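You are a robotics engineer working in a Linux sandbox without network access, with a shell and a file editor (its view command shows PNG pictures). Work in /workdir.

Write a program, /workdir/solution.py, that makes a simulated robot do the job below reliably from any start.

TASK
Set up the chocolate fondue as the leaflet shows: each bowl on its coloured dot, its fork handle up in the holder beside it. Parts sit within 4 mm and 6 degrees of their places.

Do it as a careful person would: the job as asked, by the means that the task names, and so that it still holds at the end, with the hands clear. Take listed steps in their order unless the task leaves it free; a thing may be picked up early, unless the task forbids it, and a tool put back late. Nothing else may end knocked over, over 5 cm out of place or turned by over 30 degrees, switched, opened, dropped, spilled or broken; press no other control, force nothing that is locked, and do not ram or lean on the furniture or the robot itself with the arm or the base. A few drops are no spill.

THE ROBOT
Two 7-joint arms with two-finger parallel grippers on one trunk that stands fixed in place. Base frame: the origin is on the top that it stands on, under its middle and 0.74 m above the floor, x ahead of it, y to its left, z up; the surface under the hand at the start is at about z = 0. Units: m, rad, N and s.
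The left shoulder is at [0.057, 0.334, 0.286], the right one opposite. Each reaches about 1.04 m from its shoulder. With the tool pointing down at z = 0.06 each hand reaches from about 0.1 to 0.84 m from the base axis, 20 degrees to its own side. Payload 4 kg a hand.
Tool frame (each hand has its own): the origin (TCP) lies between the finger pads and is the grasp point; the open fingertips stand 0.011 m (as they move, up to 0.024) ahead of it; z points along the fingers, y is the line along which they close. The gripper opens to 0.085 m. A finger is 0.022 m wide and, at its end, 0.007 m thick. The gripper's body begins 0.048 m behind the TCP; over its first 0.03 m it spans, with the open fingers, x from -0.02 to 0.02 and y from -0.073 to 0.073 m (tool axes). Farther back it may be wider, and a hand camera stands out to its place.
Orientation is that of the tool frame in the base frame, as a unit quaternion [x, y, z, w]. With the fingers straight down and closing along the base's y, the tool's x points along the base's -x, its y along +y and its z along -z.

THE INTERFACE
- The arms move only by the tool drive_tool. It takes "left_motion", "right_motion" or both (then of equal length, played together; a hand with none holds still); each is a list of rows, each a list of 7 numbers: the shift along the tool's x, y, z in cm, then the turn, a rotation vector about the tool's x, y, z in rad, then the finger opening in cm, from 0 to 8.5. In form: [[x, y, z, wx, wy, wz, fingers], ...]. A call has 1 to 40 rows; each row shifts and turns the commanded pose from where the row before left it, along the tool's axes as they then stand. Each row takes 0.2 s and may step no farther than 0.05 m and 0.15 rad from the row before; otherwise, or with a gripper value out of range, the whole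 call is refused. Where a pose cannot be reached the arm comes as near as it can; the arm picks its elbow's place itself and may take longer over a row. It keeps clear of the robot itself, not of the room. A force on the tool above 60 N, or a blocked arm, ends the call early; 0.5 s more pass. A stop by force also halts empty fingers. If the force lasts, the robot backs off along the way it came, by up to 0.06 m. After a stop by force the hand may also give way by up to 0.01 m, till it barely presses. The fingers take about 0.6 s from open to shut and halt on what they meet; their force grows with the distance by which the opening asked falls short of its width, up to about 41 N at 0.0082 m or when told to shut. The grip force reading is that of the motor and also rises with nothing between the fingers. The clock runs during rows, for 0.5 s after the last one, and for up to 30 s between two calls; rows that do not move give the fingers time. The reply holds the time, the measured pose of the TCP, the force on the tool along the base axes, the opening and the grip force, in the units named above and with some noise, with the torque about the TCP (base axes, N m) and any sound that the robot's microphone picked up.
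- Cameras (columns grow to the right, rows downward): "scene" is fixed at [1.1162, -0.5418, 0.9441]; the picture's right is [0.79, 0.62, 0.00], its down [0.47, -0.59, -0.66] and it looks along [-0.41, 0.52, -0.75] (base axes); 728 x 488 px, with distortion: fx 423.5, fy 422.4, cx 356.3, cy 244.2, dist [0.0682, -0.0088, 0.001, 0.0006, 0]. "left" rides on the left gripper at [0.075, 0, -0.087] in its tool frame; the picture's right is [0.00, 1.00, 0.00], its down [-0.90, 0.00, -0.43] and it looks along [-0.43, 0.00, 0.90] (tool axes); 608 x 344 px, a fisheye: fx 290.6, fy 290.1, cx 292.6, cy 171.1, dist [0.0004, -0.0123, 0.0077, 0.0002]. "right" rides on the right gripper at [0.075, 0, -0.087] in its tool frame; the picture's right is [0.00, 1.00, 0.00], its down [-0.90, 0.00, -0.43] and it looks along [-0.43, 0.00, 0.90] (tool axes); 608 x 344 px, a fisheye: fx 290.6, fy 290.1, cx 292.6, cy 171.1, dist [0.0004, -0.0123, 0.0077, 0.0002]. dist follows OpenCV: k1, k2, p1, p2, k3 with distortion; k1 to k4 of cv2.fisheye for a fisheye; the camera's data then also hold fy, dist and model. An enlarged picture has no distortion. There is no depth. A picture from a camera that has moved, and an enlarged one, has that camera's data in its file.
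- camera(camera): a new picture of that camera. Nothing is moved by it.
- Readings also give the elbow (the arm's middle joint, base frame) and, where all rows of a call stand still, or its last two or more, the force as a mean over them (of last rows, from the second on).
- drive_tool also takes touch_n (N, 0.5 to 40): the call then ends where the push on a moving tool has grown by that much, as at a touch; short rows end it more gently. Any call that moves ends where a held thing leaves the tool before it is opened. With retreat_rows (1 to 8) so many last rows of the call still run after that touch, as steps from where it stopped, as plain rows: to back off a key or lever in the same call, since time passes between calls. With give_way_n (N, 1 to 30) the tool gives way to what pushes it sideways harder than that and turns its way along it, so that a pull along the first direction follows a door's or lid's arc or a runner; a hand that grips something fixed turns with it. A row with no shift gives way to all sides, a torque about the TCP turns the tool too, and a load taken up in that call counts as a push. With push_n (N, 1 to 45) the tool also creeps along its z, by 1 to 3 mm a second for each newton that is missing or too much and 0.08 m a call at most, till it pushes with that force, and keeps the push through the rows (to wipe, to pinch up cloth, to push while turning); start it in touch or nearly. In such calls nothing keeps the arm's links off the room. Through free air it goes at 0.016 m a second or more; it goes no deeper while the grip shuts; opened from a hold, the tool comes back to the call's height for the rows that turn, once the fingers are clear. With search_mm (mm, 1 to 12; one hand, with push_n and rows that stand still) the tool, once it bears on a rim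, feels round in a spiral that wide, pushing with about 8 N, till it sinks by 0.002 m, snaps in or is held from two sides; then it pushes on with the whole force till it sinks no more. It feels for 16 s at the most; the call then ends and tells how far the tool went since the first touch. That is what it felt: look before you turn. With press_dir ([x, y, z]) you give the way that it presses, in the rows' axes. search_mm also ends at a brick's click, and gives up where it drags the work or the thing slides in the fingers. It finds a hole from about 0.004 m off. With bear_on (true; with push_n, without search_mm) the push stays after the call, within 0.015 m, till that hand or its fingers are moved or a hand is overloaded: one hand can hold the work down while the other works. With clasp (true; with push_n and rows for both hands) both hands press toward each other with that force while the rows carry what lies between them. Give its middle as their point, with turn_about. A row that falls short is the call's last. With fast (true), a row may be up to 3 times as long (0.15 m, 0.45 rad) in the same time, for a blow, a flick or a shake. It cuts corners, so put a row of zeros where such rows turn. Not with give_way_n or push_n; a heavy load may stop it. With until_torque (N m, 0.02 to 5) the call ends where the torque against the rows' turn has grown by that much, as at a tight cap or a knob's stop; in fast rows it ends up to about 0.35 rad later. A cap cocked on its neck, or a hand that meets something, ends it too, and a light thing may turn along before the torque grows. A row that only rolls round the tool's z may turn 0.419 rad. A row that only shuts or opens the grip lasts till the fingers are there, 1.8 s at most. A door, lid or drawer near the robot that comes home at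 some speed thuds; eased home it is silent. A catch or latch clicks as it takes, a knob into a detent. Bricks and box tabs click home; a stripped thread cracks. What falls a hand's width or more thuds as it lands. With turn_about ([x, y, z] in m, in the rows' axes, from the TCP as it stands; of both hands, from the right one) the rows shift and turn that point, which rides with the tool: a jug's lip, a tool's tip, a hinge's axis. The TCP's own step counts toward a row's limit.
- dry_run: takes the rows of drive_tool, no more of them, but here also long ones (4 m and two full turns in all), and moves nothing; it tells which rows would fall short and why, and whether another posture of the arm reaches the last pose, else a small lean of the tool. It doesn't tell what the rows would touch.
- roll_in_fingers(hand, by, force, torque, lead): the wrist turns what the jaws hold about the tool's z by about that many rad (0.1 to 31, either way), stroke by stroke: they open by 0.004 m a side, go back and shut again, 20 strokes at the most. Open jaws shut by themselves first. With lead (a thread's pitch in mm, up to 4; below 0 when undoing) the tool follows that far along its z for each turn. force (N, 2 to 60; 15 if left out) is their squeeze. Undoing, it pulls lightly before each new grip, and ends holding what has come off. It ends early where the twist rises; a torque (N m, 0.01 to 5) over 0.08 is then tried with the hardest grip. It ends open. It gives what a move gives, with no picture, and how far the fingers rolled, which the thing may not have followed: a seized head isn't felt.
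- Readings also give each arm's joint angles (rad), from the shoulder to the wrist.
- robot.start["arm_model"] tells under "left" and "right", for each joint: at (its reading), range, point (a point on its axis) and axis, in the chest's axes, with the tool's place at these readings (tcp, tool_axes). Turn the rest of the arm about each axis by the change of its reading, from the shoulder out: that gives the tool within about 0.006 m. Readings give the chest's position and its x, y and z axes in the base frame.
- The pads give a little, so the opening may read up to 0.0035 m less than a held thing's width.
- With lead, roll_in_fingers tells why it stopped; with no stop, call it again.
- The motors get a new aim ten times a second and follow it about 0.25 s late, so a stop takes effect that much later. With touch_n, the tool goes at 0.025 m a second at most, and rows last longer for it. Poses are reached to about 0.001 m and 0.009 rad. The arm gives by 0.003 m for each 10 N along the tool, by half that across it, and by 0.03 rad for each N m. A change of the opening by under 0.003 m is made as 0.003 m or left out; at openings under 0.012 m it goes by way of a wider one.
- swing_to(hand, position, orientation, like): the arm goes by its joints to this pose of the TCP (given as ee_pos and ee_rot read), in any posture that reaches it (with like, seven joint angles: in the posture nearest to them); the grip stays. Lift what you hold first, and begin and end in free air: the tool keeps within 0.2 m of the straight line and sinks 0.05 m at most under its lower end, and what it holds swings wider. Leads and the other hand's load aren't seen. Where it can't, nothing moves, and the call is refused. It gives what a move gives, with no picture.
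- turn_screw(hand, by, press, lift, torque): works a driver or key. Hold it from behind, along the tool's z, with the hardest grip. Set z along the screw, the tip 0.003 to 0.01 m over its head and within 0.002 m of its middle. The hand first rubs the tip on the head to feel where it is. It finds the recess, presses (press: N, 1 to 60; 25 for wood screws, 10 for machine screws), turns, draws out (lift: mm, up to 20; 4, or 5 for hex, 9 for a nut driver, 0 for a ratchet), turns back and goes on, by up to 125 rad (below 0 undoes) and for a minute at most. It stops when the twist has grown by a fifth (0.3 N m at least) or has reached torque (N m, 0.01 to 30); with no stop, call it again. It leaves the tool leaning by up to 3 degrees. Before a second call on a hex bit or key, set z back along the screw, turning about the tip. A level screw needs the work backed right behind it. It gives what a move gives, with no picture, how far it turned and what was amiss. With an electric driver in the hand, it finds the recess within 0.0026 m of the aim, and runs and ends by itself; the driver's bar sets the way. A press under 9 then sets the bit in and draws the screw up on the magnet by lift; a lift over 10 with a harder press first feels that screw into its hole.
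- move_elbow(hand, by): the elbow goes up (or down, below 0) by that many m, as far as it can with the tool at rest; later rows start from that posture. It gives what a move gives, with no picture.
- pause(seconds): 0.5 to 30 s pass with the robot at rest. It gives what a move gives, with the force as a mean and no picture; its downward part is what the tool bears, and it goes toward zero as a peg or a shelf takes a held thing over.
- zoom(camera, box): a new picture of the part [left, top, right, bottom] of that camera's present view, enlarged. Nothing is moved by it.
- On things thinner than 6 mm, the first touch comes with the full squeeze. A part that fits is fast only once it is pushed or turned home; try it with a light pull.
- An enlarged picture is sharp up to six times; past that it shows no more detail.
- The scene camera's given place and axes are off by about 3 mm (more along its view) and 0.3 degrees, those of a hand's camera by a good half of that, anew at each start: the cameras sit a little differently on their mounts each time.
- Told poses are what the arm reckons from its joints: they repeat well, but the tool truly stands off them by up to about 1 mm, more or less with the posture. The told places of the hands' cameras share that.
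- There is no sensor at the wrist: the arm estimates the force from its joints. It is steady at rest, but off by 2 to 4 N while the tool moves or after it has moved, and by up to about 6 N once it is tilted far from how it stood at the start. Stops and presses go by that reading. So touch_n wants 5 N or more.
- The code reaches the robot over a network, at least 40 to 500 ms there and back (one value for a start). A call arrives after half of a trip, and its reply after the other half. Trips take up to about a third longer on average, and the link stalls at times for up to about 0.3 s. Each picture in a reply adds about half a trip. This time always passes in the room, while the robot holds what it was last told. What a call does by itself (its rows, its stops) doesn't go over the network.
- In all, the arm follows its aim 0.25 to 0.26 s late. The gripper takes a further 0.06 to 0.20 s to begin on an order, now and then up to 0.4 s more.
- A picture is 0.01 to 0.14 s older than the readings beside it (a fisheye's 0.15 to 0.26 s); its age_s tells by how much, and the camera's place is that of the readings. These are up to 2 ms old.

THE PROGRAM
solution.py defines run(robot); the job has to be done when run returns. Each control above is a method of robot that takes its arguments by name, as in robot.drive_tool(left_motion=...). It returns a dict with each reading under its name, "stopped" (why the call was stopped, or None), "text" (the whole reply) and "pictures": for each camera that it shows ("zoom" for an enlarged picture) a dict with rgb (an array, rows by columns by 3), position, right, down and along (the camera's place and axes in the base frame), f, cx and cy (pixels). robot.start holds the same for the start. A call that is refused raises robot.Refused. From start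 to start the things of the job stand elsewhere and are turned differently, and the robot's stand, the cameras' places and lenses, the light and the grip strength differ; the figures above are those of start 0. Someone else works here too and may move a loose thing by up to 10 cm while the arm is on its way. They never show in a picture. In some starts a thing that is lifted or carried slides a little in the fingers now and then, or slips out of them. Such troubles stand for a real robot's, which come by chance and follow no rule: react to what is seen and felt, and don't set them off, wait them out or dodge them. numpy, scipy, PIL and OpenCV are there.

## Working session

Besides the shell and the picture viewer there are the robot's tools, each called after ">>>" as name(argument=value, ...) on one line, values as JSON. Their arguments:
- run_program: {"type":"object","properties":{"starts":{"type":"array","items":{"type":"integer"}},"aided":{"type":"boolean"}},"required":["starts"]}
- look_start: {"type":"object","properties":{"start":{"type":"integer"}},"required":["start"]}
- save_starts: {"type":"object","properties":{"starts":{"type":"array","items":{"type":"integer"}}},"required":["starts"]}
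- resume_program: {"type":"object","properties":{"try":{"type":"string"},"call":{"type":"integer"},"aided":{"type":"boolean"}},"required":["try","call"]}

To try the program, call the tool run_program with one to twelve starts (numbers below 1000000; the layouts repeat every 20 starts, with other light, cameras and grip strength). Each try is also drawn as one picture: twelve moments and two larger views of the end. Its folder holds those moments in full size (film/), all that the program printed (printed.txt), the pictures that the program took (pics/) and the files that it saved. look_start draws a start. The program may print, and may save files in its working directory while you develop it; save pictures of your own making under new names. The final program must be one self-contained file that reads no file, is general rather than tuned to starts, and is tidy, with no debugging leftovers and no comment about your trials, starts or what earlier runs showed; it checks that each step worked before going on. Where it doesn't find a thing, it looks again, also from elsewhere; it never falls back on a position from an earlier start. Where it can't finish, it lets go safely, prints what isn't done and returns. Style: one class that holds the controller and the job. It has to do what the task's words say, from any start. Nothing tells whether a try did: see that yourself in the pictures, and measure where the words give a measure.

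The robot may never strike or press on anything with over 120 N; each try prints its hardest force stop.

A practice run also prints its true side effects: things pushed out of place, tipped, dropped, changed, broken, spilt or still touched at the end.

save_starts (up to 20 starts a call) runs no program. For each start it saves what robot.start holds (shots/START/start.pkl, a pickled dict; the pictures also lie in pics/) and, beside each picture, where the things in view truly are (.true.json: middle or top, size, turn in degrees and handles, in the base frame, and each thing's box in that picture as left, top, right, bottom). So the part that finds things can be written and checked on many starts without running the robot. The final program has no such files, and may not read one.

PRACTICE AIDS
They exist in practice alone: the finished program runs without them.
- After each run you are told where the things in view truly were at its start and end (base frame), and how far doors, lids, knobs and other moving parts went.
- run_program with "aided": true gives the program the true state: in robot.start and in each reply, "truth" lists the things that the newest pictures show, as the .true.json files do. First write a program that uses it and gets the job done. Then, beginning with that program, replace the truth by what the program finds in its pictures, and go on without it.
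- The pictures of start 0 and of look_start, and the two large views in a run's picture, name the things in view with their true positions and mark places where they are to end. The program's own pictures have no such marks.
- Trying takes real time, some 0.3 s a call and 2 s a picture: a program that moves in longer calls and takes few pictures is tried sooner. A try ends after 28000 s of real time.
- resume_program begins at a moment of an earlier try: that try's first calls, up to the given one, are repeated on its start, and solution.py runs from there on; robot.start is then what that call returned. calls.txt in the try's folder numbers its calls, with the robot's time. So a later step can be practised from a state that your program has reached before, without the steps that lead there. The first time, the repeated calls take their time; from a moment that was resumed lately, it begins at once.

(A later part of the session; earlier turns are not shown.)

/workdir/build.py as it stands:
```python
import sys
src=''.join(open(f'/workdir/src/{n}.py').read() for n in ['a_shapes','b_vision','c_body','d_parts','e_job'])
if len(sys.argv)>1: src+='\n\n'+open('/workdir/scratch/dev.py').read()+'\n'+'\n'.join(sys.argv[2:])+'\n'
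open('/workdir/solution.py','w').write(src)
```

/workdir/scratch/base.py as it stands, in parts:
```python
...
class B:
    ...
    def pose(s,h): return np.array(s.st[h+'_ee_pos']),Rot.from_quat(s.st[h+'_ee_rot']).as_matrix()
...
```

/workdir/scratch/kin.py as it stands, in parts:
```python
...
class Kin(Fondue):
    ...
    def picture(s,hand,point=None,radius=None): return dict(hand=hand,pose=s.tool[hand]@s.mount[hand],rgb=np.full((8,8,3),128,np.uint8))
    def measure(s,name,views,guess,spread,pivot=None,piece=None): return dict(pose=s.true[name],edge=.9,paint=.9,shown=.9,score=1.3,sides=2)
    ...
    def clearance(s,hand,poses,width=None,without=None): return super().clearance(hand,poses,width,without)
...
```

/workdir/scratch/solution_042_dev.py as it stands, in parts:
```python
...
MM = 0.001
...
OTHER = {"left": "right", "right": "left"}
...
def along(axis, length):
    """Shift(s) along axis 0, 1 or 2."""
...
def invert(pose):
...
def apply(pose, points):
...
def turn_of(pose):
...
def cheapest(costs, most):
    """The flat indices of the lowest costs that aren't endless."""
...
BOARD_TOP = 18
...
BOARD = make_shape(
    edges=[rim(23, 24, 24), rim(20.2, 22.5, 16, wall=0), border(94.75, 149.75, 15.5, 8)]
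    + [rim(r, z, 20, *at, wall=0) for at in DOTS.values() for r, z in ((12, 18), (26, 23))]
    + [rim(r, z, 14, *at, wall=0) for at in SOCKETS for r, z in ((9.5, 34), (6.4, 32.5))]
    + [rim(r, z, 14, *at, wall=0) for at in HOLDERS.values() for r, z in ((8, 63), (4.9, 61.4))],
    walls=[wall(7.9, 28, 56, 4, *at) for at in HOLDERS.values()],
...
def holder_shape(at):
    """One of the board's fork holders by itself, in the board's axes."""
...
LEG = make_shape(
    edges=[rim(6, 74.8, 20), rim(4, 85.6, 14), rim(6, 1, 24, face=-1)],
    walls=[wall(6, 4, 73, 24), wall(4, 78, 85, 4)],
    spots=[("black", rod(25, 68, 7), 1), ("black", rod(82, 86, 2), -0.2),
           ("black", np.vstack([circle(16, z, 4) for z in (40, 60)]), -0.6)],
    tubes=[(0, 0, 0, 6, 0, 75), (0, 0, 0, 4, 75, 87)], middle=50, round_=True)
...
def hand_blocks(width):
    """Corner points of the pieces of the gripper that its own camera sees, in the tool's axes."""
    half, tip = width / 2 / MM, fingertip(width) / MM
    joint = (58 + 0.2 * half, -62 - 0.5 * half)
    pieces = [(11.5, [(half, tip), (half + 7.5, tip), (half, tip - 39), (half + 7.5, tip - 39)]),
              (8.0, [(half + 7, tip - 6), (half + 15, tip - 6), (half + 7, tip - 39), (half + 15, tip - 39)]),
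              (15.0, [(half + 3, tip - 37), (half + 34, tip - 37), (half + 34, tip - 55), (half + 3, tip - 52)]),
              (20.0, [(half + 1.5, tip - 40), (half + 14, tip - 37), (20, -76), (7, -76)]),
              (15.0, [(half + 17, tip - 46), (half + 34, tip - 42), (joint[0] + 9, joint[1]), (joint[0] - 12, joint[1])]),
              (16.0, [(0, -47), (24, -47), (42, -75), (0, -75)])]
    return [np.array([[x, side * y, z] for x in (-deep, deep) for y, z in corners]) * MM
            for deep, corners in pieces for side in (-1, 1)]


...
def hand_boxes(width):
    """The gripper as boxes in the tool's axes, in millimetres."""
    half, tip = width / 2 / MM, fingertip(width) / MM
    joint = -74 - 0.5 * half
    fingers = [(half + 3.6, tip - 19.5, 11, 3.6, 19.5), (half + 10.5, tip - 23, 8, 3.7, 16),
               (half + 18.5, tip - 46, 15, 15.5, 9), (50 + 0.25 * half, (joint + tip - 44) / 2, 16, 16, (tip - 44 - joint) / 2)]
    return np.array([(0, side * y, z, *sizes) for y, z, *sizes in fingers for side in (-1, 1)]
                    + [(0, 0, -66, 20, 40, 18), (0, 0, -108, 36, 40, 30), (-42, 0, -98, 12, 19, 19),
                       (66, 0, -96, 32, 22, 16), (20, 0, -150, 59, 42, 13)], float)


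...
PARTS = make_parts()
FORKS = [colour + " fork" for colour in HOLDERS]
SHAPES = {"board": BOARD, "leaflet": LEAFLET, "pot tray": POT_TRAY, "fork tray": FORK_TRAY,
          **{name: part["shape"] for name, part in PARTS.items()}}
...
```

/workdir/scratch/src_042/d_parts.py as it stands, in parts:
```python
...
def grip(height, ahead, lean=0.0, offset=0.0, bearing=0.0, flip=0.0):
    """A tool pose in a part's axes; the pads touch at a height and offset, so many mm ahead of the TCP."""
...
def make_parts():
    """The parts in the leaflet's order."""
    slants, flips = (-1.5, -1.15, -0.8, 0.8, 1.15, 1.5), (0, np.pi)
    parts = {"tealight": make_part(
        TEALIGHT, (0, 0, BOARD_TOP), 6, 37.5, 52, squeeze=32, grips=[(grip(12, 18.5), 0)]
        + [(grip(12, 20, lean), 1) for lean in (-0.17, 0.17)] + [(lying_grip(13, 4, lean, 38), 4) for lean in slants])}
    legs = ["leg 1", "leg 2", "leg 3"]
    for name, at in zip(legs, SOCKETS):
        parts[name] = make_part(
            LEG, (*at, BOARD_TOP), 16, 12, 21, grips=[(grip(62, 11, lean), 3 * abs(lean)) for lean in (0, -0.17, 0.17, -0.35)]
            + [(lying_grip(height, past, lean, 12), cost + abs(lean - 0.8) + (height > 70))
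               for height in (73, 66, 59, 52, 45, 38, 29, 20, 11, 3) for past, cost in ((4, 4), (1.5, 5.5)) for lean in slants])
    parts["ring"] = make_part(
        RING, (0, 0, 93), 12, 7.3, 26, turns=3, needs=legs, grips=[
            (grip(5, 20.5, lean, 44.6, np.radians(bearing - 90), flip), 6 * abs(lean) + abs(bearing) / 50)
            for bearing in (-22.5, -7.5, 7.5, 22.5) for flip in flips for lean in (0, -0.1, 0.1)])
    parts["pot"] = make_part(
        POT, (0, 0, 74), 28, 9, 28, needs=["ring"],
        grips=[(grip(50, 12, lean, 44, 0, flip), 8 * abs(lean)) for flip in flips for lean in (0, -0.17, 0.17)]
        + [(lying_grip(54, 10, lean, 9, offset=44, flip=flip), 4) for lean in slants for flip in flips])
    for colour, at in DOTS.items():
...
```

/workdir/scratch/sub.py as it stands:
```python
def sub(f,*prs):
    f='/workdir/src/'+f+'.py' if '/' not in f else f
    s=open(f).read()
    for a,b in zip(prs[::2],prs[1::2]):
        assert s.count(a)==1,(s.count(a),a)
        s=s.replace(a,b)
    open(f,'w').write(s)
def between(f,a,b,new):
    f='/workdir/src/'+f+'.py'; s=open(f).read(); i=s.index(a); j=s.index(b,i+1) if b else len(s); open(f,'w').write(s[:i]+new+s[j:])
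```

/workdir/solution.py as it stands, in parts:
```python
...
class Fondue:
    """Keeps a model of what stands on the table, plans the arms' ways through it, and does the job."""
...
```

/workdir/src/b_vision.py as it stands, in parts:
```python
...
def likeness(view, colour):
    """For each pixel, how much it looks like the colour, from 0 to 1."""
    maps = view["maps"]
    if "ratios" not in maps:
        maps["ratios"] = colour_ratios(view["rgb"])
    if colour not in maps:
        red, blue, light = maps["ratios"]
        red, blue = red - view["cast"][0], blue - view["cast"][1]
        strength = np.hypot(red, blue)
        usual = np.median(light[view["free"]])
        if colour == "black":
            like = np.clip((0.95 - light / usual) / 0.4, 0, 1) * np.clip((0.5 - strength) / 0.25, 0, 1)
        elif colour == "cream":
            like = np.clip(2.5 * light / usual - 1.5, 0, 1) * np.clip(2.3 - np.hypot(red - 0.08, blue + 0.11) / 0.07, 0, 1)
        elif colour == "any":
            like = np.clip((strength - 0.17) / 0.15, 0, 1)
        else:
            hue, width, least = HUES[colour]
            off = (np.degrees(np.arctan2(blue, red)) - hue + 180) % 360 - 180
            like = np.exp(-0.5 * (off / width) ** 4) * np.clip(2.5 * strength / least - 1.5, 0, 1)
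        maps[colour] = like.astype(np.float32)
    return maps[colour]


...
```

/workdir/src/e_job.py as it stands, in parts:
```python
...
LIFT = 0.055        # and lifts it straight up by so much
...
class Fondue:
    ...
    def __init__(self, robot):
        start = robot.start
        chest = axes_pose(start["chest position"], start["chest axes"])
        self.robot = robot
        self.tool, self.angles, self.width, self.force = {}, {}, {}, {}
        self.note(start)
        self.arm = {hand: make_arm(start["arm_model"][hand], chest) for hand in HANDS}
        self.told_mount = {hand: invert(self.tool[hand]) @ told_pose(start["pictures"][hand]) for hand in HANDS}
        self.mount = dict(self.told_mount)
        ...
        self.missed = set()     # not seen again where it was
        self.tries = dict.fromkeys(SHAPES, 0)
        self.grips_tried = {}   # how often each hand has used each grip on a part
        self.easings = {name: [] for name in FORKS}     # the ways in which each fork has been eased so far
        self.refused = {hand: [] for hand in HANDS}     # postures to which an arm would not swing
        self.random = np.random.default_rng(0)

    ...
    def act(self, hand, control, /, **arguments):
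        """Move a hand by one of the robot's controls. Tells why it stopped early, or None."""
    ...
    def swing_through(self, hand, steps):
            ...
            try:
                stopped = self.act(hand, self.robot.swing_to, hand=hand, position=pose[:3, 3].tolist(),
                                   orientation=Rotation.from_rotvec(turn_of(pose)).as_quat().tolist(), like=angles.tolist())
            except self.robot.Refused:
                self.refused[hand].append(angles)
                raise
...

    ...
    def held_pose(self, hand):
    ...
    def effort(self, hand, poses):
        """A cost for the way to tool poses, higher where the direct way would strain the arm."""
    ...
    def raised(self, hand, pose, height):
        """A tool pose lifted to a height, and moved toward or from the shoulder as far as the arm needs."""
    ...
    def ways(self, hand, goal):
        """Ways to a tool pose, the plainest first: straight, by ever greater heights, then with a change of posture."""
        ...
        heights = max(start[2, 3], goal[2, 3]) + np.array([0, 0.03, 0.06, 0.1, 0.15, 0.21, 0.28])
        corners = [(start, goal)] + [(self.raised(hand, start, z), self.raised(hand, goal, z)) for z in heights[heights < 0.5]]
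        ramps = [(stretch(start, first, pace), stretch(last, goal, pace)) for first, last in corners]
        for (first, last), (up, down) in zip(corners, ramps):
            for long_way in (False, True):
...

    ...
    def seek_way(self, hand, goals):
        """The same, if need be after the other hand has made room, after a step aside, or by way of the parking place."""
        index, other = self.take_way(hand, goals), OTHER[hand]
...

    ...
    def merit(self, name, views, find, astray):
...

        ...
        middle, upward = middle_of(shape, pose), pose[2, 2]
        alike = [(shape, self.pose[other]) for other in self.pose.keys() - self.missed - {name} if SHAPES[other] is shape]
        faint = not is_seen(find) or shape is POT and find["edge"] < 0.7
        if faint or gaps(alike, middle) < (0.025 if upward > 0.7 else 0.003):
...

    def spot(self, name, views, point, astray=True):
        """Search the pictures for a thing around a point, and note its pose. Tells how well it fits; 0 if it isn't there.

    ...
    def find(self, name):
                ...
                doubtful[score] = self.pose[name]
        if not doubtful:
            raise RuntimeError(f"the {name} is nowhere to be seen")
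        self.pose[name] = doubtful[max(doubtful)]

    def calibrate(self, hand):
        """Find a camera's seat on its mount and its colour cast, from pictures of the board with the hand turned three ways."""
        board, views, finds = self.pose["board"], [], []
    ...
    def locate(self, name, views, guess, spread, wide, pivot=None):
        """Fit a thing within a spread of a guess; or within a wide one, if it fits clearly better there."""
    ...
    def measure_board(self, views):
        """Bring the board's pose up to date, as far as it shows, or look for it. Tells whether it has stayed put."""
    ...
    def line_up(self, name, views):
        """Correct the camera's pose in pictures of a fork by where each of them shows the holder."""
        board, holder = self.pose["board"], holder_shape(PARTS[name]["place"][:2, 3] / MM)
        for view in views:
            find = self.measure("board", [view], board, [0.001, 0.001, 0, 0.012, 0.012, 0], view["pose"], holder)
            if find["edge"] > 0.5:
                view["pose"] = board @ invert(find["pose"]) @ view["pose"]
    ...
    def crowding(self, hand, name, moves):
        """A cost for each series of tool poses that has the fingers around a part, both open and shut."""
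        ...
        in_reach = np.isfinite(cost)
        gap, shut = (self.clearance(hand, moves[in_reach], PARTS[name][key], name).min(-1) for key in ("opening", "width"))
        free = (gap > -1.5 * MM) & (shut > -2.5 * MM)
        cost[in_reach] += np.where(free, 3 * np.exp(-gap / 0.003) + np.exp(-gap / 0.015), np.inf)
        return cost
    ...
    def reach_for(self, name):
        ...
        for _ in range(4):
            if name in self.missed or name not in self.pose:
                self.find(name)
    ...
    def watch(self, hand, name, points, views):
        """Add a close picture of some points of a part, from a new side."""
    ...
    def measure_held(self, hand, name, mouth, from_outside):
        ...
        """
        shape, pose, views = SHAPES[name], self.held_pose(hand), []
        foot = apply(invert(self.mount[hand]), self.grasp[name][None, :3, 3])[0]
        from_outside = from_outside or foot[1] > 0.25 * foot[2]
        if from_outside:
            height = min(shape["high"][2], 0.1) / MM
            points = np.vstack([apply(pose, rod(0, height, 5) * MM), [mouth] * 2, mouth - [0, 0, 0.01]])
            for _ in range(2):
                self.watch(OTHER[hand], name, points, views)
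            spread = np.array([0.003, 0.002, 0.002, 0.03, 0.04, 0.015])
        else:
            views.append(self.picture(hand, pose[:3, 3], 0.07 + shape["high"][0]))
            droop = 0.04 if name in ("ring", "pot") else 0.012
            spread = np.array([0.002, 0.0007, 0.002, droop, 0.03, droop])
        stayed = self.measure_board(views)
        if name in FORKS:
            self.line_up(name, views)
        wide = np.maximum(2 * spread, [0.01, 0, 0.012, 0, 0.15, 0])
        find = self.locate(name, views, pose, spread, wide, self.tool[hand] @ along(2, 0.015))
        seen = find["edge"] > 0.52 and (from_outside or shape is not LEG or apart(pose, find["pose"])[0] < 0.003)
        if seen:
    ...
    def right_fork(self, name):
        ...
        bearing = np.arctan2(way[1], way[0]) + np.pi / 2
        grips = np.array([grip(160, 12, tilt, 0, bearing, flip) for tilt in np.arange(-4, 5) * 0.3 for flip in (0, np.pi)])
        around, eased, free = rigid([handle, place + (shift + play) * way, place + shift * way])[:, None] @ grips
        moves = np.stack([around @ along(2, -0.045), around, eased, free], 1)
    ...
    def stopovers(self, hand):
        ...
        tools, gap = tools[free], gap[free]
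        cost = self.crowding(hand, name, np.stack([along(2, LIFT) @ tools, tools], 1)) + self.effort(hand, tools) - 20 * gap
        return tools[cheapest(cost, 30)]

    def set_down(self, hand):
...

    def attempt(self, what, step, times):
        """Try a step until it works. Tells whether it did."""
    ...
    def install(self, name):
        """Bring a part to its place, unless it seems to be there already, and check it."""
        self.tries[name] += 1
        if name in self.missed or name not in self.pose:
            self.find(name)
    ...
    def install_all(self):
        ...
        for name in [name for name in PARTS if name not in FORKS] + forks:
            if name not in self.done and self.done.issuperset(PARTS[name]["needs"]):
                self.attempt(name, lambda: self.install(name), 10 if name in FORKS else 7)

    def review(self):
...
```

```bash
cd /workdir/scratch; cat > ed.py <<'EOF'
from sub import *
sub('e_job',
'''        """Correct the camera's pose in pictures of a fork by where each of them shows the holder."""
        board, holder = self.pose["board"], holder_shape(PARTS[name]["place"][:2, 3] / MM)
        for view in views:
            find = self.measure("board", [view], board, [0.001, 0.001, 0, 0.012, 0.012, 0], view["pose"], holder)
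''',
'''        """Correct the camera's pose in pictures of a part by where each of them shows the board, or a fork's holder."""
        board, piece, spread = self.pose["board"], BOARD, [0.003, 0.003, 0.003, 0.012, 0.012, 0.005]
        if name in FORKS:
            piece, spread = holder_shape(PARTS[name]["place"][:2, 3] / MM), [0.001, 0.001, 0, 0.012, 0.012, 0]
        for view in views:
            find = self.measure("board", [view], board, spread, view["pose"], piece)
''',
'''        shape, pose, views = SHAPES[name], self.held_pose(hand), []
        foot = apply(invert(self.mount[hand]), self.grasp[name][None, :3, 3])[0]
        from_outside = from_outside or foot[1] > 0.25 * foot[2]
        if from_outside:
''',
'''        shape, pose, outside = SHAPES[name], self.held_pose(hand), []
        foot = apply(invert(self.mount[hand]), self.grasp[name][None, :3, 3])[0]
        own = [self.picture(hand, pose[:3, 3], 0.07 + shape["high"][0])] if foot[1] < 0.25 * foot[2] else []
        if from_outside or not own:
''',
'''                self.watch(OTHER[hand], name, points, views)
''','''                self.watch(OTHER[hand], name, points, outside)
''',
'''            views.append(self.picture(hand, pose[:3, 3], 0.07 + shape["high"][0]))
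''','',
'''        stayed = self.measure_board(views)
        if name in FORKS:
            self.line_up(name, views)
''','''        stayed = self.measure_board(own or outside)
        self.line_up(name, outside)
''',
'find = self.locate(name, views, pose, spread, wide, self.tool[hand] @ along(2, 0.015))','find = self.locate(name, own + outside, pose, spread, wide, self.tool[hand] @ along(2, 0.015))',
'(from_outside or shape is not LEG or apart','(outside or shape is not LEG or apart',
'''        if not doubtful:
            raise''','''        if not doubtful:
            self.tries[name] += 5
            raise''',
'''        self.tries[name] += 1
        if name in self.missed''','''        if name in self.missed''',
'''            if name not in self.done and self.done.issuperset(PARTS[name]["needs"]):
                self.attempt(name, lambda: self.install(name), 10 if name in FORKS else 7)
''','''            most = self.tries[name] + 12
            while name not in self.done and self.done.issuperset(PARTS[name]["needs"]) and self.tries[name] < most:
                self.tries[name] += 1
                self.attempt(name, lambda: self.install(name))
''',
'def attempt(self, what, step, times):','def attempt(self, what, step, times=1):',
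'''        self.tries = dict.fromkeys(SHAPES, 0)
        self.grips_tried = {}   # how often each hand has used each grip on a part
''','''        self.grips_tried = {}   # how often each hand has used each grip on a part
        self.tries = dict.fromkeys(SHAPES, 0)           # a vain search of all of the table counts as several
''',
'''"""Find a camera's seat on its mount and its colour cast, from pictures of the board with the hand turned three ways."""''',
'''"""Find a camera's seat on its mount and its colour cast, from pictures of the board from three sides."""''')
EOF
python3 ed.py; cd ..; awk 'length>120{print FILENAME": "FNR": "length}' src/*.py; cat runs/043_start605/printed.txt | head -5; cat runs/043_start607/printed.txt | head -5; sed -n 36,75p runs/043_start605/calls.txt | tr '\n' ';'; echo; sed -n 30,62p runs/043_start607/calls.txt | tr '\n' ';'; cat scratch/pics.py
```

```text
src/b_vision.py: 59: 123
src/c_body.py: 18: 122
src/c_body.py: 38: 128
src/d_parts.py: 34: 126
src/d_parts.py: 36: 128
src/e_job.py: 76: 124
src/e_job.py: 168: 127
src/e_job.py: 220: 122
src/e_job.py: 374: 122
src/e_job.py: 387: 122
src/e_job.py: 513: 123
src/e_job.py: 725: 123
src/e_job.py: 819: 124
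tealight: the tealight doesn't stand in its place
red fork: the red fork doesn't stand in its place
red fork: the red fork doesn't stand in its place
red fork: the red fork doesn't stand in its place
red fork: the red fork doesn't stand in its place
tealight: the fingers didn't close on the tealight
green fork: the green fork doesn't stand in its place
green fork: the green fork doesn't stand in its place
green fork: the green fork doesn't stand in its place
green fork: the green fork doesn't stand in its place
36 77.5 s camera;37 86.4 s drive_tool;38 86.6 s zoom;39 88.2 s drive_tool;40 89.6 s drive_tool;41 91.7 s drive_tool;42 93.3 s drive_tool;43 94.9 s drive_tool;44 96.9 s drive_tool;45 101.3 s drive_tool;46 101.5 s zoom;47 104.2 s drive_tool;48 105.8 s drive_tool;49 107.2 s drive_tool;50 109.1 s drive_tool;51 110.3 s drive_tool;52 112.2 s drive_tool;53 114.1 s drive_tool;54 115.4 s drive_tool;55 115.5 s zoom;56 119.6 s drive_tool;57 119.7 s zoom;58 124.7 s drive_tool;59 124.8 s zoom;60 129.5 s drive_tool;61 129.6 s zoom;62 131.1 s drive_tool;63 132.6 s drive_tool;64 134.6 s drive_tool;65 136.2 s drive_tool;66 137.8 s drive_tool;67 139.8 s drive_tool;68 141.6 s drive_tool;69 141.7 s zoom;70 144.4 s drive_tool;71 145.8 s drive_tool;72 147.3 s drive_tool;73 149.5 s drive_tool;74 150.5 s drive_tool;75 152.4 s drive_tool;
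30 82.6 s drive_tool;31 83.0 s zoom;32 86.7 s drive_tool;33 87.0 s camera;34 90.2 s drive_tool;35 90.6 s camera;36 100.9 s drive_tool;37 101.3 s zoom;38 103.4 s drive_tool;39 105.1 s drive_tool;40 107.3 s drive_tool;41 109.2 s drive_tool;42 110.5 s drive_tool;43 111.8 s drive_tool;44 113.9 s drive_tool;45 116.3 s drive_tool;46 117.8 s drive_tool;47 118.1 s camera;48 122.5 s drive_tool;49 122.8 s camera;50 130.4 s drive_tool;51 130.8 s zoom;52 132.7 s drive_tool;53 134.4 s drive_tool;54 136.7 s drive_tool;55 138.5 s drive_tool;56 140.0 s drive_tool;57 142.3 s drive_tool;58 147.1 s drive_tool;59 147.5 s zoom;60 150.6 s drive_tool;61 152.3 s drive_tool;62 153.9 s drive_tool;"""pics.py RUN cols call..."""
import sys,glob,cv2,numpy as np
d=f'/workdir/runs/{sys.argv[1]}/'; cols=int(sys.argv[2])
calls=[int(l.split()[0]) for l in open(d+'calls.txt') if l.split()[3] in('zoom','camera')]
files=sorted([f for f in glob.glob(d+'pics/*.png') if '/000_' not in f],key=lambda f:int(f.split('/')[-1].split('_')[0])); M=dict(zip(calls,files))
ims=[]
for c in sys.argv[3:]:
    im=cv2.imread(M[int(c)]); w=1280//cols; im=cv2.resize(im,(w,int(w*344/608)),interpolation=cv2.INTER_AREA); cv2.putText(im,c,(4,16),0,.55,(0,255,255),2); ims.append(im)
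ims+=[0*ims[0]]*(-len(ims)%cols)
cv2.imwrite('/workdir/scratch/a.png',np.vstack([np.hstack(ims[i:i+cols]) for i in range(0,len(ims),cols)]))
```

```bash
cd /workdir/scratch; python3 pics.py 043_start605 3 38 46 53 55 57 59 61 69 && cp a.png b.png; python3 pics.py 043_start607 3 35 37 47 49 51 59; grep -n "zoom\|camera" ../runs/043_start605/calls.txt | sed -n 12,26p | tr '\n' ';'
```

```text
32:32 71.2 s zoom;34:34 74.6 s camera;36:36 77.5 s camera;38:38 86.6 s zoom;46:46 101.5 s zoom;55:55 115.5 s zoom;57:57 119.7 s zoom;59:59 124.8 s zoom;61:61 129.6 s zoom;69:69 141.7 s zoom;78:78 155.5 s zoom;80:80 159.1 s zoom;82:82 168.1 s zoom;90:90 182.6 s zoom;99:99 196.8 s zoom;Traceback (most recent call last):
  File "/workdir/scratch/pics.py", line 8, in <module>
    im=cv2.imread(M[int(c)]); w=1280//cols; im=cv2.resize(im,(w,int(w*344/608)),interpolation=cv2.INTER_AREA); cv2.putText(im,c,(4,16),0,.55,(0,255,255),2); ims.append(im)
                  ~^^^^^^^^
KeyError: 53
```

```bash
cd /workdir/scratch; cp a.png b.png; python3 pics.py 043_start605 3 38 46 55 57 59 61 69 78 80
```

```text
(no output)
```

View /workdir/scratch/a.png

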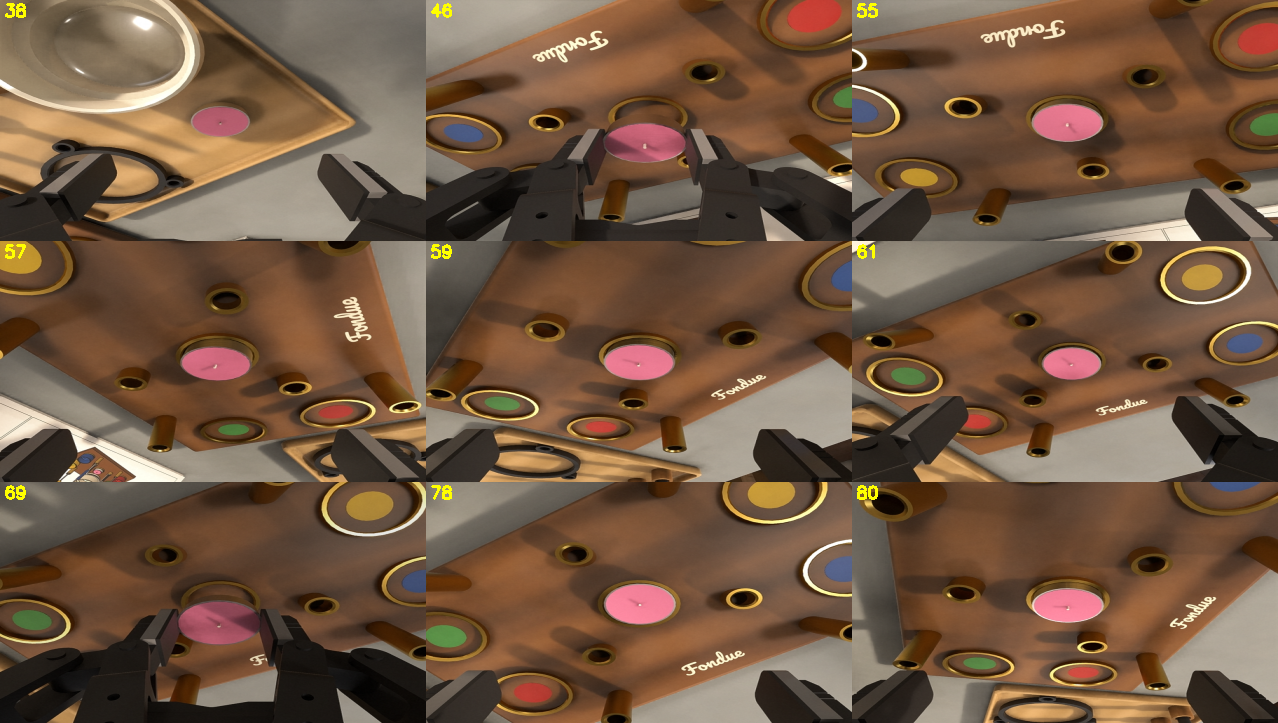

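View /workdir/scratch/b.png

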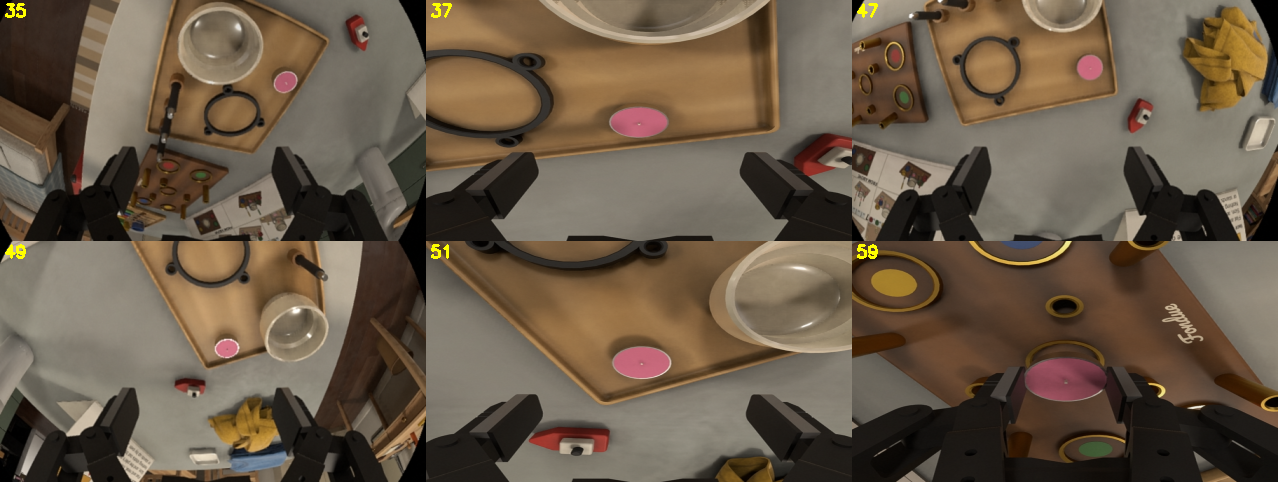

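```bash
cd /workdir/scratch; cat > ed.py <<'EOF'
from sub import *
sub('b_vision',
'''            like = np.clip(2.5 * light / usual - 1.5, 0, 1) * np.clip(2.3 - np.hypot(red - 0.08, blue + 0.11) / 0.07, 0, 1)
''','''            off = np.hypot(red - 0.08, blue + 0.11)
            like = np.clip(2.5 * light / usual - 1.5, 0, 1) * np.clip(2.3 - off / 0.07, 0, 1)
''')
sub('c_body',
'''    joint = (58 + 0.2 * half, -62 - 0.5 * half)
''','''    out, back = 58 + 0.2 * half, -62 - 0.5 * half
''',
'(joint[0] + 9, joint[1]), (joint[0] - 12, joint[1])','(out + 9, back), (out - 12, back)',
'''               (half + 18.5, tip - 46, 15, 15.5, 9), (50 + 0.25''','''               (half + 18.5, tip - 46, 15, 15.5, 9),
               (50 + 0.25''')
sub('d_parts',
'''        LEG, (*at, BOARD_TOP), 16, 12, 21, grips=[(grip''','''            LEG, (*at, BOARD_TOP), 16, 12, 21,
            grips=[(grip'''.replace('            LEG','        LEG',1),
'''for past, cost in ((4, 4), (1.5, 5.5)) for lean in slants])''','''for past, cost in ((4, 4), (1.5, 5.5))
               for lean in slants])''')
sub('e_job',
'''            try:
                stopped = self.act(hand, self.robot.swing_to, hand=hand, position=pose[:3, 3].tolist(),
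                                   orientation=Rotation.from_rotvec(turn_of(pose)).as_quat().tolist(), like=angles.tolist())
''','''            orientation = Rotation.from_rotvec(turn_of(pose)).as_quat()
            try:
                stopped = self.act(hand, self.robot.swing_to, hand=hand, position=pose[:3, 3].tolist(),
                                   orientation=orientation.tolist(), like=angles.tolist())
''',
'''        corners = [(start, goal)] + [(self.raised(hand, start, z), self.raised(hand, goal, z)) for z in heights[heights < 0.5]]
''','''        corners = [(start, goal)]
        corners += [(self.raised(hand, start, z), self.raised(hand, goal, z)) for z in heights[heights < 0.5]]
''',
'"""The same, if need be after the other hand has made room, after a step aside, or by way of the parking place."""',
'"""The same, if need be after the other hand has made room, after a step aside, or from the parking place."""',
'''        alike = [(shape, self.pose[other]) for other in self.pose.keys() - self.missed - {name} if SHAPES[other] is shape]
''','''        others = self.pose.keys() - self.missed - {name}
        alike = [(shape, self.pose[other]) for other in others if SHAPES[other] is shape]
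''',
'"""Search the pictures for a thing around a point, and note its pose. Tells how well it fits; 0 if it isn\'t there.',
'"""Search the pictures around a point for a thing, and note its pose. Tells how well it fits; 0 if not at all.',
'''        gap, shut = (self.clearance(hand, moves[in_reach], PARTS[name][key], name).min(-1) for key in ("opening", "width"))
''','''        gap, shut = (self.clearance(hand, moves[in_reach], PARTS[name][key], name).min(-1)
                     for key in ("opening", "width"))
''',
'''        grips = np.array([grip(160, 12, tilt, 0, bearing, flip) for tilt in np.arange(-4, 5) * 0.3 for flip in (0, np.pi)])
''','''        grips = np.array([grip(160, 12, 0.3 * step, 0, bearing, flip) for step in range(-4, 5) for flip in (0, np.pi)])
''',
'''        cost = self.crowding(hand, name, np.stack([along(2, LIFT) @ tools, tools], 1)) + self.effort(hand, tools) - 20 * gap
        return tools[cheapest(cost, 30)]
''','''        cost = self.crowding(hand, name, np.stack([along(2, LIFT) @ tools, tools], 1)) + self.effort(hand, tools)
        return tools[cheapest(cost - 20 * gap, 30)]
''')
EOF
python3 ed.py; cd ..; awk 'length>120{print FILENAME": "FNR": "length}' src/*.py; sed -n 30,40p src/d_parts.py; mkdir -p scratch/src_044; cp src/* scratch/src_044/; cd scratch; (OMP_NUM_THREADS=1 OPENBLAS_NUM_THREADS=1 nohup sh -c 'python3 kin4.py > k4n.txt 2>&1; python3 kin.py > k1n.txt 2>&1' >/dev/null 2>&1 &) ; sleep 200; tail -5 k4n.txt | cut -c1-250; cat dev.py | cut -c1-220
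```

```text
        + [(grip(12, 20, lean), 1) for lean in (-0.17, 0.17)] + [(lying_grip(13, 4, lean, 38), 4) for lean in slants])}
    legs = ["leg 1", "leg 2", "leg 3"]
    for name, at in zip(legs, SOCKETS):
        parts[name] = make_part(
            LEG, (*at, BOARD_TOP), 16, 12, 21,
            grips=[(grip(62, 11, lean), 3 * abs(lean)) for lean in (0, -0.17, 0.17, -0.35)]
            + [(lying_grip(height, past, lean, 12), cost + abs(lean - 0.8) + (height > 70))
               for height in (73, 66, 59, 52, 45, 38, 29, 20, 11, 3) for past, cost in ((4, 4), (1.5, 5.5))
               for lean in slants])
    parts["ring"] = make_part(
        RING, (0, 0, 93), 12, 7.3, 26, turns=3, needs=legs, grips=[
4 l(0.6)-103r145l(0.6)-88l-95l(0.5)-73l107l(0.5)-125r17 ['The fondue is set up.'] ['noway left None 6', 'noway left None 6']
5 l(0.5)-102r94l(0.4)-94r124l(0.2)-102l108l(0.4)-124r3 ['The fondue is set up.'] []
6 l(0.4)-102r101l(0.4)-94r131l(0.6)-109l-102l(0.5)-116r138 ['The fondue is set up.'] []
7 l(0.5)-96r84l(0.5)-88l84l(0.3)-96l-81l(0.2)-110l-88 ['The fondue is set up.'] []
9 l(0.6)-88r100l(0.5)-81r107l(0.5)-51l-58l(0.6)-88l-88 ['The fondue is set up.'] []
import pickle, time, traceback, copy
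STOP_AFTER=None; ONLY=None; DROPS=[]; RND=[None]
LOG=open('log.txt','w'); VIEWS=[]; MEAS=[]; TRUTH={}; NOW=[0]; CALLS=[0]; T0=time.time()
def log(*a): print('%6.1f #%d'%(NOW[0],CALLS[0]),*a,file=LOG,flush=True)
def r_(x,n=1): return np.round(np.asarray(x,float),n).tolist()
class Spy:
    def __init__(s,r): s.r=r; s.start=r.start; s.Refused=r.Refused
    def __getattr__(s,k):
        def f(**kw):
            CALLS[0]+=1
            try: rep=getattr(s.r,k)(**kw)
            except s.r.Refused as e: log('REFUSED',k,str(e)[:200]); CALLS[0]-=0; raise
            NOW[0]=rep.get('time_s',NOW[0])
            if rep.get('truth'): TRUTH['last']=rep['truth']
            if rep.get('stopped'): log('   stopped:',rep['stopped'][:110])
            for l in rep['text'].split('\n'):
                if any(w in l for w in ('sound','heard','thud','short','microphone')): log('   TEXT',l[:200])
            s.last=rep; return rep
        return f
def truth_err(name,pose):
    key={'board':'fondue board','tealight':'tealight','ring':'pot ring','pot':'fondue pot'}.get(name) or ('black leg' if 'leg' in name else name.replace(' bowl',' dip bowl').replace(' fork',' fondue fork'))
    sh=SHAPES[name]; c=apply(pose,((sh['low']+sh['high'])/2)[None])[0]
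    ts=[t for t in TRUTH.get('last',[]) if key in t['name']]
    if not ts: return ''
    t=min(ts,key=lambda t:length(np.array(t['centre'])-c)); return 'err%s tilt %s'%(r_((c-t['centre'])*1000),t['tilt'])
def wrapm(name,after=None,before=None):
    f=getattr(Fondue,name)
    def g(self,*a,**k):
        if before: before(self,*a,**k)
        t=time.process_time(); r=f(self,*a,**k)
        if after: after(self,r,time.process_time()-t,*a,**k)
        return r
    setattr(Fondue,name,g)
def _pic(self,v,dt,hand,*a,**k):
    v['id']=len(VIEWS); d={k:x for k,x in v.items() if k not in('maps','free')}; d.update(width=self.width[hand],mount=self.mount[hand],tool=dict(self.tool),truth=TRUTH.get('last'),call=CALLS[0]); VIEWS.append(d)
wrapm('picture',_pic)
def _meas(self,r,dt,name,views,guess,spread,pivot=None,piece=None):
    if piece:
        c=(piece['low']+piece['high'])[None]/2; return log('  holder',views[0]['id'],'e%.2f s%.2f'%(r['edge'],r['shown']),r_(1000*(apply(r['pose'],c)-apply(guess,c))[0]))
    d=invert(guess)@r['pose']; MEAS.append(dict(name=name,views=[v['id'] for v in views],guess=guess,spread=spread,pivot=pivot,result=r,pose=dict(self.pose)))
    log('  m%d'%(len(MEAS)-1),name,[v['id'] for v in views],'e%.2f p%.2f s%.2f'%(r['edge'],r['paint'],r['shown']),'d',r_((r['pose'][:3,3]-guess[:3,3])*1000),r_(np.degrees(turn_of(r['pose']@invert(guess)))),truth_err(name
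wrapm('measure',_meas)
wrapm('spot',lambda self,r,dt,name,*a,**k: log(' spot',name,r,'%.1fs'%dt,r and r_(self.pose[name][:3,3]*1000)))
wrapm('calibrate',lambda self,r,dt,h: log('calib',h,r_((invert(self.told_mount[h])@self.mount[h])[:3,3]*1000,2),r_(np.degrees(turn_of(invert(self.told_mount[h])@self.mount[h])),2),r_(self.pose['board'][:3,3]*1000),r_(np.
def _drive(self,r,dt,h,path,**k):
    e=path[-1]@invert(self.tool[h]); log('   drive',h[0],len(path),k or '',r_(self.tool[h][:3,3]*1000,0),'err',r_((self.tool[h][:3,3]-path[-1][:3,3])*1000),'%.3f'%length(turn_of(e)),'w%.1f'%(self.width[h]*1000),'F',self.
wrapm('drive',_drive)
wrapm('swing_through',lambda self,r,dt,h,st: log('   swing',h[0],len(st),r_(self.tool[h][:3,3]*1000,0),r_(self.angles[h]),'off %.2f'%abs(self.angles[h]-st[-1]).max()))
wrapm('raise_elbow',lambda self,r,dt,h: log('   elbow',h,r_(self.angles[h],2)))
wrapm('plan_pick',lambda self,r,dt,h,n,room,most: log(' plan',h,n,room,most,'%.1fs'%dt,r and r[:2]))
for _n in ('install','find','put','check','take','set_down','stand_fork','right_fork','review','step_aside'): wrapm(_n,None,(lambda _n: lambda self,*a: log(_n.upper(),*[x for x in a if isinstance(x,str)]))(_n))
wrapm('is_placed',lambda self,r,dt,n: self.misfit(n)[0]<.02 and log(' placed',n,r,'%.1fmm %.1fdeg'%(self.misfit(n)[0]*1000,np.degrees(self.misfit(n)[1])),true_fit(n,self)))
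def true_fit(name,job):
    key={'tealight':'tealight','ring':'pot ring','pot':'fondue pot'}.get(name) or ('black leg' if 'leg' in name else name.replace(' bowl',' dip bowl').replace(' fork',' fondue fork'))
    c=apply(job.place_of(name)[0],np.array([[0,0,SHAPES[name]['high'][2]/2]]))[0]
    ts=[t for t in TRUTH.get('last',[]) if key in t['name']]
    if not ts: return ''
    t=min(ts,key=lambda t:length(np.array(t['centre'])-c)); return 'TRUE %.1fmm %sdeg'%(1000*length(t['centre']-c),t['tilt'])
_go=Fondue.go
def _drop_go(self,hand,way):
    name=self.held[hand]
    if name not in DROPS: return _go(self,hand,way)
    DROPS.remove(name)
    if RND[0] is None: RND[0]=np.random.default_rng(int(self.robot.start['pictures']['scene']['rgb'].sum()))
    rnd=RND[0]; w=np.array([len(s)*(4 if is_swing(s) else 1) for s in way],float); k=rnd.choice(len(way),p=w/w.sum()); st=way[k]; i=rnd.integers(len(st))+1
    if LATE and name not in FORKS: k=len(way)-1; st=way[k]; i=rnd.integers(int(len(st)*.55),len(st))+1
    _go(self,hand,way[:k]); wide=min(self.width[hand]+.012,.085)
    if is_swing(st): self.swing_through(hand,st[:i]); rows=[[0,0,0,0,0,0,100*wide]]
    else:
        path=st[:i]; steps=invert(np.concatenate([self.tool[hand][None],path[:-1]]))@path
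        rows=np.c_[100*steps[:,:3,3],turn_of(steps),np.full(len(path),100*self.opening[hand])]; rows[-2:,6]=100*wide
        if LATE and 'leg' in name and len(rows)>4: a=rnd.uniform(0,6.3); rows[-5:-3,3:6]=[.09*np.cos(a),.09*np.sin(a),0]
        rows=rows.tolist()
    self.note(self.robot.drive_tool(**{hand+'_motion':rows+[[0,0,0,0,0,0,100*wide]]*2})); self.opening[hand]=wide
    self.pose[name],self.held[hand]=self.held_pose(hand),None; self.missed.add(name)
    self.robot.pause(seconds=2); rep=self.robot.camera(camera='scene')
    key={'tealight':'tealight','ring':'pot ring','pot':'fondue pot'}.get(name) or ('black leg' if 'leg' in name else name.replace(' bowl',' dip bowl').replace(' fork',' fondue fork'))
    log('DROP',name,'from',r_(middle_of(SHAPES[name],self.pose[name])*1000,0),'to',[(r_(np.array(t['centre'])*1000,0),t['tilt']) for t in rep.get('truth',[]) if key in t['name']])
    raise RuntimeError(f"the {name} was dropped")
Fondue.go=_drop_go
QUIET=False; LATE=False; LODGE=[]; SETDOWN=[]
_stand=Fondue.stand_fork; _put=Fondue.put
def _lodge(self,hand,name,goal):
    if name not in LODGE: return _stand(self,hand,name,goal)
    LODGE.remove(name); foot=(goal@self.grasp[name])[:3,3]; self.straight(hand,along(2,.034)@goal,.004); m=foot+[0,0,.040]
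    self.straight(hand,rigid(m,-.4*np.cross(heading(goal[:3,2]),[0,0,1]))@rigid(-m)@self.tool[hand],.004); log('LODGE',name); self.let_go(hand)
def _sd(self,hand,name):
    if name not in SETDOWN: return _put(self,hand,name)
    SETDOWN.remove(name); t=self.carry(hand,name); self.measure_held(hand,name,self.place_of(name)[t][:3,3]+[0,0,PARTS[name]['depth']],0); raise RuntimeError('test set-down')
Fondue.stand_fork=_lodge; Fondue.put=_sd
_print=print
def print(*a,**k):
    if 'file' in k or not QUIET or str(a[0])[0] in 'NT': _print(*a,**k)
    if 'file' not in k: log('PRINT',*a)
def run(robot):
    job=Fondue(Spy(robot))
    try:
        if STOP_AFTER=='ready': job.get_ready()
        else:
            if ONLY:
                for n in list(PARTS):
                    if not any(o in n for o in ONLY): PARTS[n]['needs']=['never']
            job.work()
    except Exception: print(traceback.format_exc()[-900:])
    finally:
        for v in VIEWS: v['rgb']=cv2.imencode('.png',v['rgb'])[1]
        pickle.dump(dict(views=VIEWS,meas=MEAS,pose=job.pose),open('dev.pkl','wb')); log('real',time.time()-T0,'cpu',time.process_time())
```

```bash
cd /workdir; python3 - <<'EOF'
s=open('scratch/dev.py').read()
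if 'OUTSIDE' not in s:
    s=s.replace("_print=print\n","OUTSIDE=False; _mh=Fondue.measure_held\nFondue.measure_held=lambda self,hand,name,mouth,fo: _mh(self,hand,name,mouth,(not fo) if OUTSIDE else fo)\n_print=print\n")
    open('scratch/dev.py','w').write(s)
EOF
python3 build.py dev "OUTSIDE=True; ONLY=['tea','leg','ring','pot','bowl']; SETDOWN=['leg 2']"; python3 -c "import ast;ast.parse(open('solution.py').read())"
```

```text
(no output)
```

>>> run_program(starts=[655,648,641,646], aided=true)

```text
start 655: the program ran to its end; ended at 1265 s after 518 calls; force stops 0; side effects: none; picture: runs/046_start655/film.png
truly, at the start (base frame, m): fondue board middle [0.58, -0.01, 0.032], turned 90.0 degrees; black leg middle [0.735, -0.302, 0.049], turned 103.0 degrees; black leg middle [0.725, -0.256, 0.049], turned 103.0 degrees; black leg middle [0.714, -0.211, 0.049], turned 103.0 degrees; pink tealight middle [0.602, -0.412, 0.013], turned -132.0 degrees; pot ring middle [0.616, -0.289, 0.01], turned 103.0 degrees; fondue pot middle [0.723, -0.395, 0.036], turned 103.0 degrees; red dip bowl middle [0.672, 0.43, 0.023], turned 86.0 degrees; red fondue fork middle [0.591, 0.294, 0.023], turned 86.0 degrees; green dip bowl middle [0.624, 0.37, 0.023], turned 86.0 degrees; green fondue fork middle [0.586, 0.234, 0.023], turned 86.0 degrees; yellow dip bowl middle [0.579, 0.438, 0.023], turned 86.0 degrees; yellow fondue fork middle [0.593, 0.324, 0.023], turned 86.0 degrees; blue dip bowl middle [0.531, 0.377, 0.023], turned 86.0 degrees; blue fondue fork middle [0.588, 0.264, 0.023], turned 86.0 degrees; fondue set leaflet middle [0.295, -0.06, 0.133], turned 99.0 degrees
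truly, at the end (base frame, m): fondue board middle [0.58, -0.01, 0.032], turned 90.0 degrees; black leg middle [0.525, -0.01, 0.062], turned 103.0 degrees; black leg middle [0.608, 0.038, 0.062], turned 133.0 degrees; black leg middle [0.608, -0.058, 0.062], turned 81.0 degrees; pink tealight middle [0.58, -0.009, 0.026], turned -132.0 degrees; pot ring middle [0.573, -0.01, 0.098], turned 90.0 degrees; fondue pot middle [0.581, -0.009, 0.105], turned 104.0 degrees; red dip bowl middle [0.62, -0.122, 0.036], turned 71.0 degrees; red fondue fork middle [0.591, 0.294, 0.023], turned 86.0 degrees; green dip bowl middle [0.54, -0.121, 0.036], turned -61.0 degrees; green fondue fork middle [0.586, 0.233, 0.023], turned 86.0 degrees; yellow dip bowl middle [0.54, 0.102, 0.036], turned -118.0 degrees; yellow fondue fork middle [0.593, 0.324, 0.023], turned 86.0 degrees; blue dip bowl middle [0.62, 0.103, 0.036], turned 133.0 degrees; blue fondue fork middle [0.599, 0.263, 0.023], turned -95.0 degrees; toy boat middle [0.5, -0.55, 0.018], turned 160.0 degrees
leg 2: test set-down
leg 2: the left arm was held up on its way (None)
yellow bowl: the yellow bowl slipped out
yellow bowl: the yellow bowl slipped out
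yellow bowl: the yellow bowl doesn't go into its place
blue bowl: the blue bowl slipped out
Not done: green fork, red fork, yellow fork, blue fork

start 648: the simulator could not run this start; take another

start 641: the program ran to its end; ended at 994 s after 407 calls; force stops 0; side effects: none; picture: runs/046_start641/film.png
truly, at the start (base frame, m): fondue board middle [0.48, -0.01, 0.032], turned 90.0 degrees; black leg middle [0.655, -0.308, 0.049], turned 92.0 degrees; black leg middle [0.654, -0.261, 0.049], turned 92.0 degrees; black leg middle [0.653, -0.214, 0.049], turned 92.0 degrees; pink tealight middle [0.536, -0.4, 0.013], turned 50.0 degrees; pot ring middle [0.533, -0.261, 0.01], turned -168.0 degrees; fondue pot middle [0.625, -0.397, 0.036], turned 92.0 degrees; red dip bowl middle [0.635, 0.431, 0.023], turned 88.0 degrees; red fondue fork middle [0.559, 0.292, 0.023], turned 88.0 degrees; green dip bowl middle [0.589, 0.369, 0.023], turned 88.0 degrees; green fondue fork middle [0.556, 0.232, 0.023], turned 88.0 degrees; yellow dip bowl middle [0.542, 0.435, 0.023], turned 88.0 degrees; yellow fondue fork middle [0.56, 0.322, 0.023], turned 88.0 degrees; blue dip bowl middle [0.497, 0.373, 0.023], turned 88.0 degrees; blue fondue fork middle [0.558, 0.262, 0.023], turned 88.0 degrees; fork tray middle [0.563, 0.342, 0.012], turned 88.0 degrees
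truly, at the end (base frame, m): fondue board middle [0.48, -0.01, 0.032], turned 90.0 degrees; black leg middle [0.424, -0.01, 0.062], turned 107.0 degrees; black leg middle [0.508, -0.058, 0.062], turned 122.0 degrees; black leg middle [0.508, 0.038, 0.062], turned 92.0 degrees; pink tealight middle [0.481, -0.01, 0.026], turned 50.0 degrees; pot ring middle [0.484, -0.016, 0.098], turned -150.0 degrees; fondue pot middle [0.481, -0.01, 0.105], turned 92.0 degrees; red dip bowl middle [0.52, -0.122, 0.036], turned -3.0 degrees; red fondue fork middle [0.559, 0.292, 0.023], turned 88.0 degrees; green dip bowl middle [0.441, -0.122, 0.036], turned -62.0 degrees; green fondue fork middle [0.556, 0.232, 0.023], turned 88.0 degrees; yellow dip bowl middle [0.44, 0.102, 0.036], turned 162.0 degrees; yellow fondue fork middle [0.56, 0.322, 0.023], turned 88.0 degrees; blue dip bowl middle [0.52, 0.102, 0.036], turned -17.0 degrees; blue fondue fork middle [0.558, 0.262, 0.023], turned 88.0 degrees; toy boat middle [0.4, -0.55, 0.018], turned 160.0 degrees
leg 2: test set-down
Not done: green fork, red fork, yellow fork, blue fork

start 646: the program ran to its end; ended at 985 s after 396 calls; force stops 0; side effects: none; picture: runs/046_start646/film.png
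truly, at the start (base frame, m): fondue board middle [0.456, -0.003, 0.032], turned 86.0 degrees; black leg middle [0.574, -0.305, 0.049], turned 101.0 degrees; black leg middle [0.565, -0.259, 0.049], turned 101.0 degrees; black leg middle [0.555, -0.213, 0.049], turned 101.0 degrees; pink tealight middle [0.467, -0.407, 0.013], turned 121.0 degrees; pot ring middle [0.455, -0.289, 0.01], turned 101.0 degrees; fondue pot middle [0.559, -0.398, 0.036], turned 101.0 degrees; red dip bowl middle [0.609, 0.427, 0.023], turned 95.0 degrees; red fondue fork middle [0.553, 0.278, 0.023], turned 96.0 degrees; green dip bowl middle [0.572, 0.359, 0.023], turned 95.0 degrees; green fondue fork middle [0.558, 0.219, 0.023], turned 96.0 degrees; yellow dip bowl middle [0.517, 0.418, 0.023], turned 95.0 degrees; yellow fondue fork middle [0.55, 0.308, 0.023], turned 96.0 degrees; blue dip bowl middle [0.48, 0.35, 0.023], turned 95.0 degrees; blue fondue fork middle [0.555, 0.249, 0.023], turned 96.0 degrees; fork tray middle [0.55, 0.329, 0.012], turned 95.0 degrees
truly, at the end (base frame, m): fondue board middle [0.456, -0.003, 0.032], turned 86.0 degrees; black leg middle [0.4, 0.001, 0.062], turned 97.0 degrees; black leg middle [0.48, -0.053, 0.062], turned 148.0 degrees; black leg middle [0.487, 0.043, 0.062], turned 98.0 degrees; pink tealight middle [0.456, -0.002, 0.026], turned 116.0 degrees; pot ring middle [0.449, -0.002, 0.098], turned 86.0 degrees; fondue pot middle [0.456, -0.002, 0.105], turned 98.0 degrees; red dip bowl middle [0.487, -0.118, 0.036], turned 136.0 degrees; red fondue fork middle [0.553, 0.278, 0.023], turned 96.0 degrees; green dip bowl middle [0.408, -0.111, 0.036], turned 91.0 degrees; green fondue fork middle [0.558, 0.219, 0.023], turned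 96.0 degrees; yellow dip bowl middle [0.424, 0.112, 0.036], turned 46.0 degrees; yellow fondue fork middle [0.55, 0.308, 0.023], turned 96.0 degrees; blue dip bowl middle [0.504, 0.106, 0.036], turned 75.0 degrees; blue fondue fork middle [0.555, 0.249, 0.023], turned 96.0 degrees; toy boat middle [0.4, -0.55, 0.018], turned 160.0 degrees
leg 2: test set-down
leg 2: the right arm was held up on its way (None)
Not done: green fork, red fork, yellow fork, blue fork
```

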